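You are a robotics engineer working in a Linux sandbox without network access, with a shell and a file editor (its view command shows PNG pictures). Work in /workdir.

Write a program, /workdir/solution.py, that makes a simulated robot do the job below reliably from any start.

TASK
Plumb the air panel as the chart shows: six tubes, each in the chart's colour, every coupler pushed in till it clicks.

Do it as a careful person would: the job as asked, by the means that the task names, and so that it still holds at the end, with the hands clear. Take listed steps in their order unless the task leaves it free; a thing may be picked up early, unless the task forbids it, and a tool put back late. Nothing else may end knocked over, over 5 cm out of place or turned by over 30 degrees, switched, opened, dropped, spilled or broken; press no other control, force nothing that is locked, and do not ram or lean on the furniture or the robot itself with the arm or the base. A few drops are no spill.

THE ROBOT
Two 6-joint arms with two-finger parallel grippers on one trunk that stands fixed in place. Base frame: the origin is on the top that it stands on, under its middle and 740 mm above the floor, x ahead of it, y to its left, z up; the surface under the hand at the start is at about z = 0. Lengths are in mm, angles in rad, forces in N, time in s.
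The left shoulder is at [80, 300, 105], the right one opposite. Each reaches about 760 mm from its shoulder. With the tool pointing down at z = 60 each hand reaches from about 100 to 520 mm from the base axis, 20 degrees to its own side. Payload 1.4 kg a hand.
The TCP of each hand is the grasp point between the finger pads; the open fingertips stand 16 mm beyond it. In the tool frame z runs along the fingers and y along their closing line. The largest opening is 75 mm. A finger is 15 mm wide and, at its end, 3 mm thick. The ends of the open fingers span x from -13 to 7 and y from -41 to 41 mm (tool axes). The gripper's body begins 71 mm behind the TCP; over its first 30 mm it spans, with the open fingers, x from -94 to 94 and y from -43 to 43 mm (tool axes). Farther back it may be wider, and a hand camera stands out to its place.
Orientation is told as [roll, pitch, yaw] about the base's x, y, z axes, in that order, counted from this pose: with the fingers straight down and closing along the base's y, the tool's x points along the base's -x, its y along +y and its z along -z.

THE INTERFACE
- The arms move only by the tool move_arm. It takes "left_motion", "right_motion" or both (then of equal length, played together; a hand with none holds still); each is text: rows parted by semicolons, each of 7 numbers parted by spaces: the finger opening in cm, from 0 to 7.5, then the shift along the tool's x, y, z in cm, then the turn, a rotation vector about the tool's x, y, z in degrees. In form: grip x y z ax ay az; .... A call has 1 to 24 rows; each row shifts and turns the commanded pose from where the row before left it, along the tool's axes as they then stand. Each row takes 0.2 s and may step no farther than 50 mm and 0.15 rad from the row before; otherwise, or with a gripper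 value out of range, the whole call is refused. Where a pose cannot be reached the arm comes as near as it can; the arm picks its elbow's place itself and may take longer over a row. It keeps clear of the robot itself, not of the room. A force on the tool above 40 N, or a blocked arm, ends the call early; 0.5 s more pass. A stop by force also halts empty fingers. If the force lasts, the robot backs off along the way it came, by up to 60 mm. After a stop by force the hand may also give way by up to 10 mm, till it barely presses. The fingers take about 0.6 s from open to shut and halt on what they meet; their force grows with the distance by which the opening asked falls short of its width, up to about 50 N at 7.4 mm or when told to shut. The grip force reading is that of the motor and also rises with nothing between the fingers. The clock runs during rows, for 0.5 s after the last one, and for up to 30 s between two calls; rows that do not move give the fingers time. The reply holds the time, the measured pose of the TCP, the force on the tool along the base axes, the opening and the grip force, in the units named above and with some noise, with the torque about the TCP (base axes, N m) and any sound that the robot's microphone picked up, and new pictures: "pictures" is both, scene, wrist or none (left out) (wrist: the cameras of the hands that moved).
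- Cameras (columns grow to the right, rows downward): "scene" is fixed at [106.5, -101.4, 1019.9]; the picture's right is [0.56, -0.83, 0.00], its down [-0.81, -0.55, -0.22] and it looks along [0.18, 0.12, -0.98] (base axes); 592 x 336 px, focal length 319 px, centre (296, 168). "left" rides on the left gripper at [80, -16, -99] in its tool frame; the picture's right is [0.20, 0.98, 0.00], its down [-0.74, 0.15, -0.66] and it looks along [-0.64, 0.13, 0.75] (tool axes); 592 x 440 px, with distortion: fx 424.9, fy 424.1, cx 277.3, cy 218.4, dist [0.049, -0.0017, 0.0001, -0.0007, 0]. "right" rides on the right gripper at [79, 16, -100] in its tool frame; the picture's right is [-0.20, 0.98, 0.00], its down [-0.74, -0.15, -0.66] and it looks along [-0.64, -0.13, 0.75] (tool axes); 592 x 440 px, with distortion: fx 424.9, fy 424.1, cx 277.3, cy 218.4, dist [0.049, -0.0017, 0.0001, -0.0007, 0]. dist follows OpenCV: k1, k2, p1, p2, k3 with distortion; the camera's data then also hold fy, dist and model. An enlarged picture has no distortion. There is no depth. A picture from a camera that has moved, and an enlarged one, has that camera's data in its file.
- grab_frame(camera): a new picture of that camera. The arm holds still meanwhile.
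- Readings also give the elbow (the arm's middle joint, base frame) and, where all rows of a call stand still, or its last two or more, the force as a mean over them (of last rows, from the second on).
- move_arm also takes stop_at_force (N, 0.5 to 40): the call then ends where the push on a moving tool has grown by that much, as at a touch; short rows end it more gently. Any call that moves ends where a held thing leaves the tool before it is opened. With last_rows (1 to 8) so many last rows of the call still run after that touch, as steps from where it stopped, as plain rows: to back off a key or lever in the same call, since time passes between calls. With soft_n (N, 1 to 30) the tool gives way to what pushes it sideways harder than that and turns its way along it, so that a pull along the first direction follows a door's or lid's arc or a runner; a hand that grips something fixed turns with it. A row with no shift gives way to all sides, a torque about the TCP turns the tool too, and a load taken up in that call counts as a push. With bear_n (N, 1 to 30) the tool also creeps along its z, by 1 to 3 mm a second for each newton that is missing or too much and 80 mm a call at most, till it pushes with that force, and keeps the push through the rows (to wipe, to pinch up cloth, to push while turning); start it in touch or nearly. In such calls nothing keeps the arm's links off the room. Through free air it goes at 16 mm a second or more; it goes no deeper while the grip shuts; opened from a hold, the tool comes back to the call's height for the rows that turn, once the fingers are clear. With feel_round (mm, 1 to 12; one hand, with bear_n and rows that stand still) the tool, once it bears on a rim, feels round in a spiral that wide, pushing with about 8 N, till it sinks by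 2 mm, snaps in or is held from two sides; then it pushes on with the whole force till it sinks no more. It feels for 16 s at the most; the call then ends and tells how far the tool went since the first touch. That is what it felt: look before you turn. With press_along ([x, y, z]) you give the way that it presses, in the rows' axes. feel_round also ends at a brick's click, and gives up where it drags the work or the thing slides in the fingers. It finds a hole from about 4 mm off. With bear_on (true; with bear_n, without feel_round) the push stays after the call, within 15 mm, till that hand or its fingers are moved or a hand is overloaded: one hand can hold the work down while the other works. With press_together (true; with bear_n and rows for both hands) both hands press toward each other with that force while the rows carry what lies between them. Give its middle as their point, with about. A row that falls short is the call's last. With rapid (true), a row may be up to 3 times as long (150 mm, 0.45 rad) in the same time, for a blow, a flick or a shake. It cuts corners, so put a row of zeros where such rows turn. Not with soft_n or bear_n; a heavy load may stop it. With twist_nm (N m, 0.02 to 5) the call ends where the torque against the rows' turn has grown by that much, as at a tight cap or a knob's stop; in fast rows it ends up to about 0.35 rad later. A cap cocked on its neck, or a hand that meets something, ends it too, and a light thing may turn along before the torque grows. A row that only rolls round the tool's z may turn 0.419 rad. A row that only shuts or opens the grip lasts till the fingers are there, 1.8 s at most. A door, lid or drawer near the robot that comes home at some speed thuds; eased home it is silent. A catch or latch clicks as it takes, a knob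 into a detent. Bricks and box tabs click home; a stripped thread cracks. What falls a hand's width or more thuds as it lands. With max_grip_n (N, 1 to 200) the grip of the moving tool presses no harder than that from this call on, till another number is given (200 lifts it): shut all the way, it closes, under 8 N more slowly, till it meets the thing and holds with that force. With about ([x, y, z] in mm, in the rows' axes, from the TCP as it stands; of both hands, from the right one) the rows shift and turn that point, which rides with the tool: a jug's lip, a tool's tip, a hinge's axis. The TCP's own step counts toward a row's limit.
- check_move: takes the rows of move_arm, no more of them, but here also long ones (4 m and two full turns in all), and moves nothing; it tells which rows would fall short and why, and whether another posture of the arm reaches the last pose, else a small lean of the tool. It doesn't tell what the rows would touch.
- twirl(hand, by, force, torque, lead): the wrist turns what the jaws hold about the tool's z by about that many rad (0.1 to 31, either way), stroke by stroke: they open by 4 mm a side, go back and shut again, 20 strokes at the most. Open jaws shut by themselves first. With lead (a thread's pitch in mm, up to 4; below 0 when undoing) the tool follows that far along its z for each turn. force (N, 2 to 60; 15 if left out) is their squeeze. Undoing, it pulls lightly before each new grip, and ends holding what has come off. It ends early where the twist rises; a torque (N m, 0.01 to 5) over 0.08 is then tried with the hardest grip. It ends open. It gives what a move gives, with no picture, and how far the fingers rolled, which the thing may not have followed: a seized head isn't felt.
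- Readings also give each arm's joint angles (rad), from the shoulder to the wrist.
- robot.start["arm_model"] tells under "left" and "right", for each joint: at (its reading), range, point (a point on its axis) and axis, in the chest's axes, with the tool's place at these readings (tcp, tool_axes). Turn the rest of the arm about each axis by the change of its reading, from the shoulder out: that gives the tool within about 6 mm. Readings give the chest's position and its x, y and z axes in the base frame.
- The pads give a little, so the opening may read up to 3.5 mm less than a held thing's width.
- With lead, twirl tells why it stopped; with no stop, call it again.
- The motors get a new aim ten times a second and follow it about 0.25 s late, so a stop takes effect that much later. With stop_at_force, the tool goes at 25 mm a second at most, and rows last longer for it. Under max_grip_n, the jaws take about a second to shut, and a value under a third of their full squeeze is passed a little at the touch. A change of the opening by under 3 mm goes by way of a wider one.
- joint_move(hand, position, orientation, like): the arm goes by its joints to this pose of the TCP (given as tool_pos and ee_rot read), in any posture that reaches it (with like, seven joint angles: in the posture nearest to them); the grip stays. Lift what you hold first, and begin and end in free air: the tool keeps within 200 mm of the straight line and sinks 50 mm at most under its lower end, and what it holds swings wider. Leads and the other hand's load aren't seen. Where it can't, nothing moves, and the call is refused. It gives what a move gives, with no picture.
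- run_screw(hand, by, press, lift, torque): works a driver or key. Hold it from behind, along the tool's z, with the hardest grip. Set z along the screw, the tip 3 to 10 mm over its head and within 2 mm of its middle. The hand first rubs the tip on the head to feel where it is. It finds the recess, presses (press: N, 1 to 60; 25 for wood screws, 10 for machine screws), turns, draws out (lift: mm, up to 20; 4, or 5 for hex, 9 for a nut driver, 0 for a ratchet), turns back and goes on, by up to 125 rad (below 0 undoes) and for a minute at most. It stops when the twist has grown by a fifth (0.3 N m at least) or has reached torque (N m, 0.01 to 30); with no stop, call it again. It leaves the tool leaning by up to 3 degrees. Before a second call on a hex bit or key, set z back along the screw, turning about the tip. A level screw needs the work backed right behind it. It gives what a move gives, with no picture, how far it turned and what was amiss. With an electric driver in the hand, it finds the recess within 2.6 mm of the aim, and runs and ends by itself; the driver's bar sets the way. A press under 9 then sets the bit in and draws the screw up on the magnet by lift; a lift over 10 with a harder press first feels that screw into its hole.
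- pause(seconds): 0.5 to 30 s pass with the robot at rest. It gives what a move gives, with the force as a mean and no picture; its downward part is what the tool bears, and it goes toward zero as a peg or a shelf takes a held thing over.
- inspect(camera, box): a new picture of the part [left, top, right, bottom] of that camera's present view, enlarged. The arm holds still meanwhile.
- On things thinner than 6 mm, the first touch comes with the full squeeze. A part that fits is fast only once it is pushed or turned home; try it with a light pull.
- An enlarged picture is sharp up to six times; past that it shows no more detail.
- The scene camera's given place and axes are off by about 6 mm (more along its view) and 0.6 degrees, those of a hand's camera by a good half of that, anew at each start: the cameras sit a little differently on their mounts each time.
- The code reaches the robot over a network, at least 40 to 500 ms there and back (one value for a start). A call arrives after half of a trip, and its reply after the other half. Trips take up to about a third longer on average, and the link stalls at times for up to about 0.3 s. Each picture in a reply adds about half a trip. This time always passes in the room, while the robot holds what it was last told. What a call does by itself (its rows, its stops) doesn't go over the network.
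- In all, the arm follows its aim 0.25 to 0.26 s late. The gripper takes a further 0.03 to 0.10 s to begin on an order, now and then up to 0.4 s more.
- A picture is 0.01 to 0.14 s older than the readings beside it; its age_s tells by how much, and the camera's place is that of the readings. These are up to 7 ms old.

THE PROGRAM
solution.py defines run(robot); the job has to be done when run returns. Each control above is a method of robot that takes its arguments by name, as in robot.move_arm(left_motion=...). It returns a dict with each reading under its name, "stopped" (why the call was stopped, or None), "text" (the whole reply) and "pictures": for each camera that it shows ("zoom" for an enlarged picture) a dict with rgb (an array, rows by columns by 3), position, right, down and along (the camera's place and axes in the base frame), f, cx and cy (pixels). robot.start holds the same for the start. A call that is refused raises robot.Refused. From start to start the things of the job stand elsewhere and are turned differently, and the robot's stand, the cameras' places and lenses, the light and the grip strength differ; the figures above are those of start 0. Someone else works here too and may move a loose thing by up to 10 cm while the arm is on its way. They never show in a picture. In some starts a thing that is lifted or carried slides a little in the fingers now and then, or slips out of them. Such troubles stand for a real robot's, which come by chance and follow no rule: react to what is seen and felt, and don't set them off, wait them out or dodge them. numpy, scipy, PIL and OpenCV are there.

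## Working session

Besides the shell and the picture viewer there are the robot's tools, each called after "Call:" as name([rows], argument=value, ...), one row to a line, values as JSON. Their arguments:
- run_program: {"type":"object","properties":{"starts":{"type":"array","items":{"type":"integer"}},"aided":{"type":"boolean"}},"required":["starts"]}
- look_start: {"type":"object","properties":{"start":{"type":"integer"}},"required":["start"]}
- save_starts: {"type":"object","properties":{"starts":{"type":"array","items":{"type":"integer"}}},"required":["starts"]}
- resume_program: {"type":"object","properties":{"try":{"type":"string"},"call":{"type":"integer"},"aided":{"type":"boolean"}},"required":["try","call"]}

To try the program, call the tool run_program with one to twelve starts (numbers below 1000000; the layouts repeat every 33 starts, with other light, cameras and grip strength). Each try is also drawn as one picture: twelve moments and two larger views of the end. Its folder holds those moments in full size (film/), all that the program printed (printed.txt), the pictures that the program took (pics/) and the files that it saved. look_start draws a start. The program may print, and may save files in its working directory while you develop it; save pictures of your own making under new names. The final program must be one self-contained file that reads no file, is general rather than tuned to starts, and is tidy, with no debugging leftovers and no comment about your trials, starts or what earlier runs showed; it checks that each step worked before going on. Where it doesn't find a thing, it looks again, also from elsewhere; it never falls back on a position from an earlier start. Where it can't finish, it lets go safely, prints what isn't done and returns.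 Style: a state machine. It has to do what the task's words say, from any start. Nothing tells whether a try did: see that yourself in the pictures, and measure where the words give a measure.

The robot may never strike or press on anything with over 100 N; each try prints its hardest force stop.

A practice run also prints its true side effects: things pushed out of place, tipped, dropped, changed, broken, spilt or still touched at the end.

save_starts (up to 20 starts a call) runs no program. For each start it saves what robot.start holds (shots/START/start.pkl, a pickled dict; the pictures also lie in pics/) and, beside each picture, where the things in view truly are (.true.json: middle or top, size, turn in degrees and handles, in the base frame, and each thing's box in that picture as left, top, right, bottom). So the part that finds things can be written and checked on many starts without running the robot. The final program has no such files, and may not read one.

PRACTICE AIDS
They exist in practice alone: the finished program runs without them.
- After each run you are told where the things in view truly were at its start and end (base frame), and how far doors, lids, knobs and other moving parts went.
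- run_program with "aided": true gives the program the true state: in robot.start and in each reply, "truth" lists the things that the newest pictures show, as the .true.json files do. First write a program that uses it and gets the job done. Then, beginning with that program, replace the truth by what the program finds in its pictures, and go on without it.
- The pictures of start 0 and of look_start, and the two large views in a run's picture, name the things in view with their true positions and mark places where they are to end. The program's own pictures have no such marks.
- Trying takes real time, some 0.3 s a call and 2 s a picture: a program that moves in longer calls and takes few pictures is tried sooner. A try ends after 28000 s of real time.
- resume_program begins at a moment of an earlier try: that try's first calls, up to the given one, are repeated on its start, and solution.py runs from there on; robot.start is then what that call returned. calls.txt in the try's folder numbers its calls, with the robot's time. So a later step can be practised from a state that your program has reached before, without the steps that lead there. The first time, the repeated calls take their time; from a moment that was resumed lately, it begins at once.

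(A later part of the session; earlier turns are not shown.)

```bash
cd /workdir && sed -n 900,1289p plumb.py
```

```text
    def tube_height(self, colour, places):
        """How high a tube of this colour would be at these places: plugged ones hang from their ports."""
        z = np.full(len(places), 9.0)
        for tube in CHART:
            if tube.colour == colour and len(self.open_ports(tube)) < 2:
                left, right = port_places(self.panel)[list(tube.ports), 1]
                under = (places[:, 1] < left + 40) & (places[:, 1] > right - 40)
                z[under] = np.interp(self.panel[0] - places[under, 0], [40, 90, 160], [PORT_Z, 32, 9])
        return z

    def take_on(self, port, coupler):
        """Sets the next piece of work."""
        self.port, self.target, self.berth, self.landing, self.slid = port, coupler, (0, 0), 0.0, 0.0
        self.fresh = self.checked = False
        self.tries[port] += 1

    def pick_grip(self):
        """Sets the best hand and grip for the chosen coupler, and tells whether there is any."""
        hands = sorted(self.hands.values(), key=lambda hand: hand.side != self.target.tube.side)
        for grips in (WORK_GRIPS[:3], WORK_GRIPS[3:], SHIFT_GRIPS):
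            for hand, other in (hands, hands[::-1]):
                for grip in grips:
                    if self.within_reach(hand, *self.grip_pose(grip)):
                        self.park([other])
                        if self.can_work_at(hand, *self.grip_pose(grip)):
                            self.hand, self.grip = hand, grip
                            return True
        return False

    def pick_berth(self, view):
        """Sets where the fingers come down, and where they open."""
        around = Surroundings(view, self.target, self.tube_height)
        berths = (berth for berth in around.berths(self.panel[0], self.failed[self.port])[:6]
                  if not any(berth) or self.can_work_at(self.hand, *self.grip_pose(self.grip, berth)))
        self.berth = next(berths, (0, 0))
        self.landing = around.landing(self.berth)

    def hover(self, aside):
        """Looks at the chosen coupler from close by: the view and what may be that coupler."""
        hand, target, (p, R) = self.hand, self.target, self.grip_pose(self.grip)
        p = at_height(p + turn((target.heading + self.grip[1]) * UP) @ [60 * self.grip[0], aside, 0], TRAVEL_Z - 6)
        if aside and not self.can_work_at(hand, p, R):
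            return None, []
        self.go(*self.way_to(hand, p, R), pictures='wrist')
        view = hand.view(self.picture(hand))
        others = [c.place for c in self.loose if c.colour == target.colour and c is not target]

        def wanted(places):
            keep = self.on_table(places) & (np.linalg.norm(places - target.place, axis=1) < 90)
            return keep & np.all([np.linalg.norm(places - other, axis=1) > 14 for other in others], 0)

        found = find_couplers(view, target.colour, wanted)
        found.append(fit_lying(view, target.colour, target.place, [target.heading]))
        return view, [c for c in found if c and wanted(c.place[None])[0] and self.is_loose(view, c)]

    def close_in(self):
        """Comes down at the berth with shut fingers, so that no tube gets between them, pushes its way over the
        target, opens, goes down and shuts. Tells whether nothing held the hand up."""
        p, R = self.grip_pose(self.grip)
        berth, landing = self.grip_pose(self.grip, self.berth)[0], self.grip_pose(self.grip, (self.landing, 0))[0]
        over = 16 * UP
        sweep = [Stop(landing + over, R, 12)] if any(self.berth) else []
        self.go(Stop(berth + over - 30 * R[:, 2], R), Stop(berth + over, R, 20), *sweep)
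        if self.settle(landing + over, R, 2.0, UP) > 8:
            return False
        slide = [Stop(landing + 3 * UP, R, 10), Stop(p + 3 * UP, R, 12)] if self.landing else []
        slant = abs(np.sin(self.grip[1]))
        self.go(Stop(opening=OPENING + 20 * slant, wait=1), *slide, Stop(p, R, 10, wait=1), Stop(opening=0, wait=2))
        return self.hand.pose()[0][2] < p[2] + 5

    # ---- the held coupler

    def holds(self):
        return 11 < self.hand.gap < 15

    def grip_pose(self, grip, offset=(0, 0)):
        """The tool's pose that takes the chosen coupler, shifted along and beside it."""
        middle, axes = self.target.pose
        R = axes @ attitude(0, *grip)
        tips = middle + axes @ [GRIP_STATION, 0, -3.5] + turn(self.target.heading * UP) @ [*offset, 0]
        return tips - R @ FINGER_TIP, R

    def tool_pose(self, middle, axes):
        """The tool's pose that gives the held coupler this pose."""
        R = axes @ self.held[1].T
        return middle - R @ self.held[0], R

    def at_port(self, depth, offset=(0, 0), dip=0.0):
        """The tool's pose that puts the nipple's tip this deep into the port."""
        facing = turn(self.panel[2] * UP)
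        axes = facing @ turn([0, dip, 0])
        return self.tool_pose(port_places(self.panel)[self.port] + facing @ [depth, *offset] - axes @ NIPPLE_TIP, axes)

    def tip_at_port(self):
        """The nipple's tip from the port's mouth: inward, sideways, upward."""
        p, R = self.hand.pose()
        tip = p + R @ (self.held[0] + self.held[1] @ NIPPLE_TIP)
        return (tip - port_places(self.panel)[self.port]) @ turn(self.panel[2] * UP)

    def slide_seen(self, view):
        """How far above its expected place the body's front edge shows between the fingers, against the panel."""
        p, R = self.hand.pose()
        rises = np.arange(-16, 9, 0.5)
        edge = np.array([[(10, y * SIGN[self.hand.side], 7 + rise) for rise in rises] for y in (0.5, 2, 3.5)])
        body = sample(view.paint, view.project(p + (self.held[0] + edge @ self.held[1].T) @ R.T)).sum(2).mean(0)
        step = np.convolve(body, np.r_[-np.ones(6) / 6, 0, np.ones(8) / 8], 'valid')
        return rises[8 + step.argmax()] if step.max() > 0.35 else 0.0

    def pressing(self, depth, force, offset, dip):
        """The stop that presses the coupler along the port's axis with this force at this depth."""
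        return Stop(*self.at_port(depth, offset, dip), 14, turn(self.panel[2] * UP) @ [force, 0, -0.2 * force])

    def push(self, offset, steps, dip):
        """Presses the coupler in by (depth, force) steps; returns what was heard."""
        return self.go(*[self.pressing(depth, force, offset, dip) for depth, force in steps], keep_aim=True)

    def shake_off(self):
        """Makes sure that the hand is up and its shut fingers are empty; a caught tube drops as they rise open."""
        hand = self.hand
        for z in (125, 160, 195):
            p, R = hand.pose()
            if hand.gap < 2 and p[2] > TRAVEL_Z - 10:
                return
            upright = turn(turn_of(attitude(0, -0.2, 0) @ R.T) / 3) @ R
            self.go(Stop(p + 3 * UP, R, opening=45, wait=1), Stop(at_height(p, z), upright, 15),
                    Stop(opening=0, wait=1))

    # ---- states

    def survey(self):
        """Finds the panel, and by its rings the errors of both arms and cameras."""
        hands, shots, guesses = self.hands.values(), [], []
        for count, pose in enumerate(SURVEY_POSES + LOOKOUTS + SPARE_SURVEY_POSES, 1):
            shift = self.panel[1] if guesses and pose not in LOOKOUTS else 0
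            for hand, picture in self.look_around(pose, np.array([0, shift, 0])):
                view = hand.view(picture)
                rings = find_rings(view)
                shots.append(Shot(hand, self.reply, view, rings))
                named, guess = name_rings(view, rings)
                if named:
                    guesses.append(guess)
                    self.panel = np.median(guesses, axis=0)
            self.note_rings(shots, lambda shot: name_rings(shot.view, shot.rings, self.panel)[0])
            if count >= len(SURVEY_POSES + LOOKOUTS) and all(len(hand.sightings) >= 12 for hand in hands):
                break
        if any(len(hand.sightings) < 6 for hand in hands):
            print('The panel was not found.')
            return self.finish
        for hand in hands:
            views = [shot.view for shot in shots if shot.hand is hand]
            hand.fingers, tip = find_fingers(views)
            hand.tip_slopes = views[0].slopes(tip)
        self.recalibrate()
        self.note_rings(shots, lambda shot: match_rings(shot.view, shot.rings, self.panel, 15))
        self.recalibrate()
        self.note_rings(shots, lambda shot: match_rings(shot.view, shot.rings, self.panel, 8))
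        complete = self.take_stock(self.couplers_in(shot.view for shot in shots[2 * len(SURVEY_POSES):]))
        return self.choose if complete else self.scan

    def scan(self):
        """Looks the table over for the loose couplers, from more places while some are missing."""
        sightings = []
        for count, pose in enumerate(LOOKOUTS + SPARE_LOOKOUTS, 1):
            sightings += self.couplers_in(hand.view(picture) for hand, picture in self.look_around(pose))
            if count >= len(LOOKOUTS) and self.take_stock(sightings):
                break
        return self.choose

    def check_ports(self):
        """Looks at the panel from above. An empty port is open again; a coupler that is not home is taken anew."""
        origin, facing = at_height(self.panel, 0), turn(self.panel[2] * UP)
        views = [hand.view(picture) for pose in PORT_LOOKOUTS for hand, picture in self.look_around(pose, origin)]
        least = SEATED_DEPTH if self.doubt else LOOSE_DEPTH
        self.checked, self.doubt, hanging = True, False, []
        for tube in CHART:
            for port, mouth in zip(tube.ports, port_places(self.panel)[list(tube.ports)]):
                depth = depth_in_port(views, tube.colour, mouth, facing)
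                if depth is not None and depth < (0 if port in self.reseated else least):
                    self.plugged.discard(port)
                if depth is not None and depth > -2 and port not in self.plugged and self.tries[port] < MOST_TRIES:
                    place = mouth + facing @ ([depth, 0, 0] - NIPPLE_TIP)
                    hanging.append((port, Coupler(tube.colour, place[:2], self.panel[2], raised=PORT_Z - 8, tube=tube)))
        if not hanging:
            return self.scan if len(self.plugged) < 12 else self.finish
        self.take_on(*hanging[0])
        self.reseated.add(self.port)
        self.hand, self.grip = self.hands[self.target.tube.side], WORK_GRIPS[0]
        self.park([other for other in self.hands.values() if other is not self.hand])
        p, R = self.grip_pose(self.grip)
        self.go(*self.way_to(self.hand, at_height(p, TRAVEL_Z + 10), R))
        return self.grasp

    def choose(self):
        """Picks the next coupler and its port. A begun tube comes first, then the inner ones, so that finished loops
        cover few loose couplers."""
        if self.reply['time'] > MOST_SECONDS:
            return self.finish
        if self.doubt:
            return self.check_ports
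        options = []
        for tube in CHART:
            ports, ends = self.open_ports(tube), self.ends_of(tube)
            ys = port_places(self.panel)[ports, 1]
            if len(ends) < len(ports):
                ports = [ports[np.abs(ys - end.place[1]).argmin()] for end in ends]
            for i, (coupler, port) in enumerate(zip(ends, ports)):
                cost = 8 * len(ys) + 7 * tube.layer + 3 * self.tries[port] + 4 * (coupler.score < 0.5)
                cost += 20 * max(max(end.clutter for end in ends) - 0.08, 0)
                cost += 30 * any(other is not coupler for other in self.lie_under(port))
                if len(ends) == 2:      # the first end should draw the loop open, but not taut
                    cost += abs((ys[i] - ends[1 - i].place[1]) * (1 - 2 * i) - 180) / 300
                if self.tries[port] < MOST_TRIES:
                    options.append((cost, port, coupler))
        if options:
            self.take_on(*min(options, key=lambda option: option[0])[1:])
            stuck = self.tries[self.port] > TRIES_A_TUG * (self.tugs[self.target.tube] + 1)
            return self.tug if stuck else self.approach
        if not (self.checked and self.fresh):
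            return self.check_ports
        for tube in CHART:
            if self.open_ports(tube) and self.tugs[tube] < MOST_TUGS:
                middle = port_places(self.panel)[list(tube.ports), :2].mean(0)
                self.take_on(self.open_ports(tube)[0], Coupler(tube.colour, middle, 0.0, tube=tube))
                return self.tug
        return self.finish

    def tug(self):
        """Draws a coupler that cannot be found or taken out of its place, by a bit of its tube that lies free."""
        tube, place = self.target.tube, self.target.place
        self.tugs[tube] += 1
        poses = LOOKOUTS + SPARE_LOOKOUTS[:3]
        views = [hand.view(picture) for pose in poses for hand, picture in self.look_around(pose)]
        places = np.mgrid[-150:-30:2.0, -200:200:2.0].reshape(2, -1).T + (0, place[1] - self.panel[1])
        bits = lying_bits(views, tube.colour, self.panel[:2] + places @ turn(self.panel[2] * UP)[:2, :2].T)
        bits.sort(key=lambda pair: pair[0].clutter + abs(np.linalg.norm(pair[0].place - place) - 60) / 600)
        for self.target, view in bits:
            self.target.tube = tube
            if self.pick_grip():
                self.pick_berth(view)
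                p, R = self.grip_pose(self.grip, self.berth)
                self.go(*self.way_to(self.hand, at_height(p, TRAVEL_Z), R))
                if self.close_in() and self.hand.gap > 1.5:
                    start, end = (self.grip_pose(self.grip, (along, 0))[0] + 8 * UP for along in (0, -40))
                    self.go(Stop(start, R), Stop(end - [20, 0, 0], R, 15))
                return self.let_go
        return self.scan

    def approach(self):
        """Looks at the coupler again, from the sides if something hides it, until it lies where it is expected."""
        target = self.target
        if not self.pick_grip():
            return self.choose
        for _ in range(4):
            hand = self.hand
            view, found = self.hover(0)
            for aside in (45, -45):
                if all(c.score < 0.6 for c in found):
                    found += self.hover(aside * SIGN[hand.side])[1]
            if not found:
                break
            seen = max(found, key=lambda c: c.score - np.linalg.norm(c.place - target.place) / 100
                       - abs(wrap(c.heading - target.heading)) / 10)
            shifted = np.linalg.norm(seen.place - target.place) > 15
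            turned = abs(wrap(seen.heading - target.heading)) > 0.3
            target.place, target.heading, target.dip = seen.place, seen.heading, seen.dip * (seen.score > 0.55)
            if shifted and len(self.open_ports(target.tube)) == 2:
                self.tries[self.port] -= 0.9 * (seen.score > 0.7)       # the tube was moved: that is no failed try
                break
            if not self.pick_grip():
                return self.choose
            if not shifted and not turned and hand is self.hand:
                self.pick_berth(view)
                return self.grasp
        return self.scan

    def grasp(self):
        """Takes the coupler and draws it out to the berth."""
        hand, (p, R), (middle, _) = self.hand, self.grip_pose(self.grip), self.target.pose
        reached = self.close_in()
        self.loose = [c for c in self.loose if c is not self.target]
        if not self.holds():
            if not reached:
                self.failed[self.port].append(self.berth)
            return self.let_go
        (p1, R1), flip = hand.pose(), np.pi * round(self.grip[1] / np.pi)
        self.held = (R1.T @ (middle - p1) * [1, 0, 1], attitude(0, self.grip[0], flip).T)
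        if middle[2] > PORT_Z / 2:
            return self.insert
        if any(self.berth):
            self.go(Stop(p + 5 * UP, R), Stop(self.grip_pose(self.grip, self.berth)[0] + 7 * UP, R, 14))
        return self.carry if self.grip in WORK_GRIPS and self.within_reach(hand, *self.at_port(-15)) else self.lay_down

    def carry(self):
        """Takes the coupler over the other tubes to its port and looks at both."""
        hand = self.hand
        self.go(*self.way_to(hand, *self.at_port(-33), 32), pictures='wrist')
        if not self.holds():
            return self.let_go
        if np.linalg.norm(self.tip_at_port() - [-33, 0, 0]) > 20:
            return self.lay_down
        view = hand.view(self.picture(hand))
        self.slid = self.slide_seen(view)
        hand.note(match_rings(view, find_rings(view), self.panel, 8))
        self.recalibrate()
        return self.insert

    def insert(self):
        """Feeds the nipple into the port, searching round if it meets the face; presses and rocks it till it clicks."""
        jams = 0
        for offset in [(0, -self.slid)] * int(abs(self.slid) > 2.5) + list(SEARCH):
            self.go(Stop(*self.at_port(-7, offset), 15))
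            self.settle(*self.at_port(-7, offset), 1.5, np.array([1.0, 0, 0]))
            for steps, dip in PUSHES:
                heard = self.push(offset, steps, dip)
                if not self.holds():
                    self.doubt = True
                    return self.let_go
                if 'snap' in heard:
                    self.seat = (offset, dip)
                    return self.release
                if self.reply['stopped'] or self.tip_at_port()[0] < 7:
                    break
            jams += self.tip_at_port()[0] > 11
            self.go(Stop(*self.at_port(8, offset), 10), Stop(*self.at_port(-10, offset), 10), keep_aim=True)
            if jams == 2:
                break
        return self.lay_down

    def release(self):
        """Presses the latched coupler right home, eases the push off, opens and rises clear."""
        firm, light = (self.pressing(NIPPLE_LENGTH, force, *self.seat) for force in (19, 4))
        clear = Stop(at_height(light.p - [8, 0, 0], TRAVEL_Z + 10), light.R, 20)
        self.go(firm, Stop(wait=2), light, Stop(wait=1), Stop(opening=OPENING, wait=1), clear, Stop(opening=0, wait=1),
                keep_aim=True)
        self.plugged.add(self.port)
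        self.shake_off()
        return self.choose

    def lay_down(self):
        """Lays the held coupler before its port, turned toward it as far as the arm allows, to be taken anew."""
        hand, port = self.hand, port_places(self.panel)[self.port]
        spots = [port[:2] + (x, y) for x in (-115, -140) for y in (0, -30, 30)]
        spots.sort(key=lambda spot: -min([np.linalg.norm(spot - c.place) for c in self.loose] + [50]))
        axis = hand.pose()[1] @ self.held[1][:, 0]
        for share in (0, 0.25, 0.5, 0.75, 1):
            for spot in [*spots[:3], np.minimum(self.target.place, [port[0] - 90, np.inf])]:
                middle, axes = lying(*spot, share * np.arctan2(axis[1], axis[0]))
                p, R = self.tool_pose(middle + UP, axes)
                if self.can_work_at(hand, p, R):
                    self.go(*self.way_to(hand, p + 12 * UP, R, 30), Stop(p, R, 8))
                    return self.let_go
        return self.let_go

    def let_go(self):
        """Opens the fingers and rises clear."""
        hand = self.hand
        p, R = hand.pose()
        self.go(Stop(p + UP, R, opening=max(OPENING, hand.gap + 8), wait=2),
                Stop(at_height(p, max(p[2], TRAVEL_Z + 10)), R, 20), Stop(opening=0, wait=1))
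        self.shake_off()
        return self.check_ports if self.doubt else self.scan

    def finish(self):
        """Takes the hands back."""
        self.park(self.hands.values())
        return self.report

    def report(self):
        """Tells what is not done."""
        for tube in CHART:
            for port in self.open_ports(tube):
                print(f'Not done: the {COLOURS[tube.colour]} tube is not plugged into {PORTS[port]}.')

    def refused(self):
        """After a refused call: lets go and looks anew, or gives up if that keeps happening."""
        self.refusals += 1
        if self.refusals > MOST_REFUSALS:
            return self.report
        return self.let_go if self.hand else self.finish


def run(robot):
    job = Job(robot)
    state = job.survey
    while state:
        try:
            state = state()
        except robot.Refused:
            state = job.refused
```

```bash
cd /workdir && cat dev.py wrap.py stress.py brief.py a_.py
```

```text
import pickle,sys,time,copy,numpy as np,cv2
import plumb
np.set_printoptions(precision=2,suppress=True,linewidth=250,legacy='1.25')
LIMIT=[600]
class Spy:
    def __init__(s,robot): s.r=robot; s.start=robot.start; s.Refused=robot.Refused; s.n=0; s.t=0; s.log=[(0,'start',robot.start)]; s.state=''; s.truth=[]
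    def __getattr__(s,k):
        f=getattr(s.r,k)
        def g(**a):
            if s.t>LIMIT[0]: raise SystemExit('time cap')
            r=f(**a); s.n+=1; s.t=r.get('time',s.t); s.log.append((s.n,s.state,r))
            if r.get('truth') and r['pictures']: s.truth=r['truth']
            for l in r['text'].split('\n'):
                if not l.startswith(('time','left_','right_','chest','left joints','right joints','taken','heard: snap','stops so far','every row')) and 'times; it' not in l and l.strip(): print('   >> call',s.n,l[:250])
            return r
        return g
class Job(plumb.Job):
    def take_stock(s,sightings):
        r=super().take_stock(sightings)
        print('stock',' '.join('%s%s%d,%d/%d(%.2f,%.2f)'%(plumb.COLOURS[c.colour][2],c.tube.side[0],*c.place,np.degrees(c.heading),c.score,c.clutter) for c in sorted(s.loose,key=lambda c:-c.place[1])))
        return r
    def hover(s,aside):
        v,f=super().hover(aside); t=s.target
        if f:
            c=max(f,key=lambda c:c.score-np.linalg.norm(c.place-t.place)/100-abs(plumb.wrap(c.heading-t.heading))/10)
            print('   hover',c.place.round(1),round(np.degrees(c.heading),1),round(c.score,2),round(c.clutter,2),s.grip,'dip %d'%np.degrees(c.dip),s.hand.side[0] if s.hand.side!=t.tube.side else '','~' if aside else '')
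        elif v: print('   none'+'~'*bool(aside))
        return v,f
    def holds(s):
        if s.robot.state=='grasp': print('   grip',(*s.berth,round(s.landing)),(s.hand.pose()[0]-s.grip_pose(s.grip)[0]).round(1),s.hand.gap)
        elif not super().holds(): print('   LOST',s.hand.gap)
        return super().holds()
    def slide_seen(s,view):
        r=super().slide_seen(view); print('   held',s.held[0].round(1),'slid',r); return r
    def push(s,offset,steps,dip):
        if len(steps)>3: print('   before',s.tip_at_port().round(1))
        h=super().push(offset,steps,dip)
        print('   push',steps[-1]+((dip,) if dip else ()),s.tip_at_port().round(1),s.reply[s.hand.side+'_wrist_force'],h); return h
    def shake_off(s):
        if s.robot.state=='release': print('plugged',plumb.PORTS[s.port])
        if s.hand.gap>=2 or s.hand.pose()[0][2]<plumb.TRAVEL_Z-10: print('   shake',s.hand.gap,s.hand.pose()[0].round())
        super().shake_off()
_depth=plumb.depth_in_port
def depth_in_port(*a):
    d=_depth(*a); print('   port',d and round(d,1)); return d
plumb.depth_in_port=depth_in_port
def drive(robot,hook=None,job=None,state=None,n0=0):
    spy=Spy(robot); spy.n=n0
    if job is None: job=Job(spy); state=job.survey
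    else: job.robot=spy; state=getattr(job,state)
    real=sys.stdout; sys.stdout=open('log.txt','w',buffering=1)
    saves={}; t0=time.process_time()
    try:
        while state:
            spy.state=state.__name__
            if spy.state in ('choose','approach','grasp','carry','insert','scan','check_ports'):
                d={k:v for k,v in job.__dict__.items() if k not in ('robot','reply','debug')}; saves[spy.n,spy.state]=pickle.dumps(d)
            print('[%d t=%.0f] %s'%(spy.n,job.reply['time'],spy.state), plumb.PORTS[job.port] if spy.state=='approach' else '')
            name=spy.state; state=state()
            if name=='survey' and job.panel is not None:
                print('panel',job.panel)
                for h in job.hands.values(): print(h.side,len(h.sightings),np.degrees(h.error[:9]),h.error[9:12],'rms %.2f'%np.std(h.misfit(h.error,job.panel)[15:]))
            if name in ('approach','carry') and spy.truth and job.target is not None:
                ref=np.r_[job.target.place,7] if name=='approach' else job.hand.pose()[0]
                T=[t for t in spy.truth if t['name']==plumb.COLOURS[job.target.colour]+' coupler']
                if T: t=min(T,key=lambda t:np.linalg.norm(t['centre']-ref)); print('   T',t['centre'],t['yaw']+90,t['tilt'])
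            if hook and hook(job,name): break
    finally:
        for f in (sys.stdout,real): print('RESULT plugged',len(job.plugged),'tries',job.tries,'calls',spy.n,'t',job.reply['time'],'cpu %.0f'%(time.process_time()-t0),file=f)
        sys.stdout=real
        pickle.dump(saves,open('saves.pkl','wb'))
        for _,_,r in spy.log:
            for p in r.get('pictures',{}).values(): p['rgb']=cv2.imencode('.png',p['rgb'])[1]
        pickle.dump(spy.log,open('log.pkl','wb'))
def restore(robot,run,call,state):
    job=Job.__new__(Job); job.__dict__.update(pickle.loads(pickle.load(open(f'/workdir/runs/{run}/saves.pkl','rb'))[call,state])); job.reply=robot.start; job.robot=robot
    return job
def load(run):
    L=pickle.load(open(f'/workdir/runs/{run}/log.pkl','rb'))
    for _,_,r in L:
        for p in r.get('pictures',{}).values(): p['rgb']=cv2.imdecode(p['rgb'],1)
    return L
import sys; sys.path.insert(0,'/workdir')
import dev
def run(robot): dev.drive(robot)
import sys; sys.path.insert(0,'/workdir')
import dev,plumb,numpy as np
from plumb import Stop
dev.LIMIT[0]=1000
class Job(dev.Job):
    def carry(s):
        if not hasattr(s,'rng'): s.rng=np.random.default_rng(int(s.robot.start['pictures']['scene']['rgb'].sum()))
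        if s.rng.random()<0.33:
            way=s.way_to(s.hand,*s.at_port(-33),32); u=s.rng.uniform(0.2,2.8); k=min(int(u),len(way)-1); f=u%1
            p0,R0=(way[k-1].p,way[k-1].R) if k else s.hand.pose()
            s.go(*way[:k],Stop(p0+f*(way[k].p-p0),plumb.turn(f*plumb.turn_of(way[k].R@R0.T))@R0,32),Stop(opening=22,wait=2),Stop(opening=0,wait=1))
            print('   DROP',round(u,1),s.hand.pose()[0].round(),s.hand.gap)
            if not s.holds(): return s.let_go
        return super().carry()
dev.Job=Job
def run(robot): dev.drive(robot)
import sys,re,os
# compact view of a try's log: normal couplers on one line
for run in sys.argv[1:]:
    f=f'runs/{run}/log.txt'
    if not os.path.exists(f): f=f'runs/{run}/printed.txt'
    print('=====',run); out=''
    for l in open(f):
        l=l.rstrip()
        if l.startswith('   T') or l.startswith('   port') or re.match(r'\[.*\] (choose|grasp|carry|insert|release)',l) or l.startswith('   before') or l.startswith('   push (11'): continue
        l=re.sub(r'\s+',' ',l).replace('(-0.47, 0)','').replace('[ ','[').replace(' ]',']')
        m=re.match(r' hover \[(\S+) (\S+)\] (\S+) (\S+) (\S+)(.*)',l)
        if m: l=' H%d,%d/%d(%s,%s)%s'%(float(m[1]),float(m[2]),float(m[3]),m[4],m[5],re.sub(r' ?dip -?[0-3]\b','',m[6]).replace(' ',''))
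        m=re.match(r' push \(12, ([-\d., ]+)\) \[(\S+) (\S+) (\S+)\] \[.*\](.*)',l)
        if m: l=' P%s:%d,%d,%d%s'%(m[1],float(m[2]),float(m[3]),float(m[4]),m[5])
        m=re.match(r' held .* slid (.*)',l)
        if m: l=' s'+m[1]
        m=re.match(r' grip (\(.*\)) \[(\S+) (\S+) (\S+)\] (.*)',l)
        if m: l=' G%s z%s g%s'%(m[1].replace(' ','').replace('(0,0,0)',''),m[4],m[5])
        if l.startswith('plugged'): l=' OK'
        if l.startswith(' >>'): l=l[:150]
        l=l.replace('approach ','')
        out+=l if l.startswith(' ') else '\n'+l
    # drop the plain one-go couplers
    lines=[l for l in out.split('\n') if l and not (os.environ.get('ALL') is None and re.fullmatch(r'\[\d+ t=\d+\] [A-Z12 ]+( H\S+){1,2} G\S* z\S+ g12\.\d s-?[012]\.\d P14:\S+ snap OK',l))]
    lines=[re.sub(r'\(0\.[89]\d,0\.0\d\)|\(1\.0\d,0\.0\d\)','',l) for l in lines if not l.startswith(('panel','left','right','RESULT'))]
    print('\n'.join(lines).replace('\nstock',' stock'))
import sys,data,plumb,numpy as np,cv2
from plumb import *
from mont import mont
ims=[]
for run,lo,hi,col in (('027_start135',197,199,2),('027_start135',155,157,2),('025_start162',107,109,2),('025_start162',107,109,1),('025_start141',55,57,1),('024_start85',73,75,0)):
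    V=[(v,d) for n,s,side,v,d,t in data.views(run,('scan',)) if lo<=n<=hi]; pan=V[0][1]['panel']; views=[v for v,_ in V]
    places=np.mgrid[-150:-30:2.0,-440:440:2.0].reshape(2,-1).T
    bits=lying_bits(views,col,pan[:2]+places@turn(pan[2]*UP)[:2,:2].T)
    print(run,col,len(views),[(*b.place.round().astype(int).tolist(),int(np.degrees(b.heading)),round(float(b.clutter),2)) for b,_ in bits])
    k=np.argsort([-sum(v.shows(v.project(np.array([[*b.place,3.5]])))[0] for b,_ in bits) for v in views])[0]
    v=views[k]; im=v.rgb[...,::-1].copy()
    for b,_ in bits:
        d=np.array([np.cos(b.heading),np.sin(b.heading)])
        uv=v.project(np.array([[*b.place,3.5],[*(b.place+8*d),3.5]])).astype(int); cv2.circle(im,tuple(uv[0]),3,(0,0,255),-1); cv2.line(im,tuple(uv[0]),tuple(uv[1]),(0,255,0),1)
    ims.append(im)
mont(ims,'v/a.png',3,1.0,[str(i) for i in range(6)])
```

```bash
cd /workdir && cp plumb_v6.py solution.py && python3 -c "import solution; print('ok')"
```

```text
ok
```

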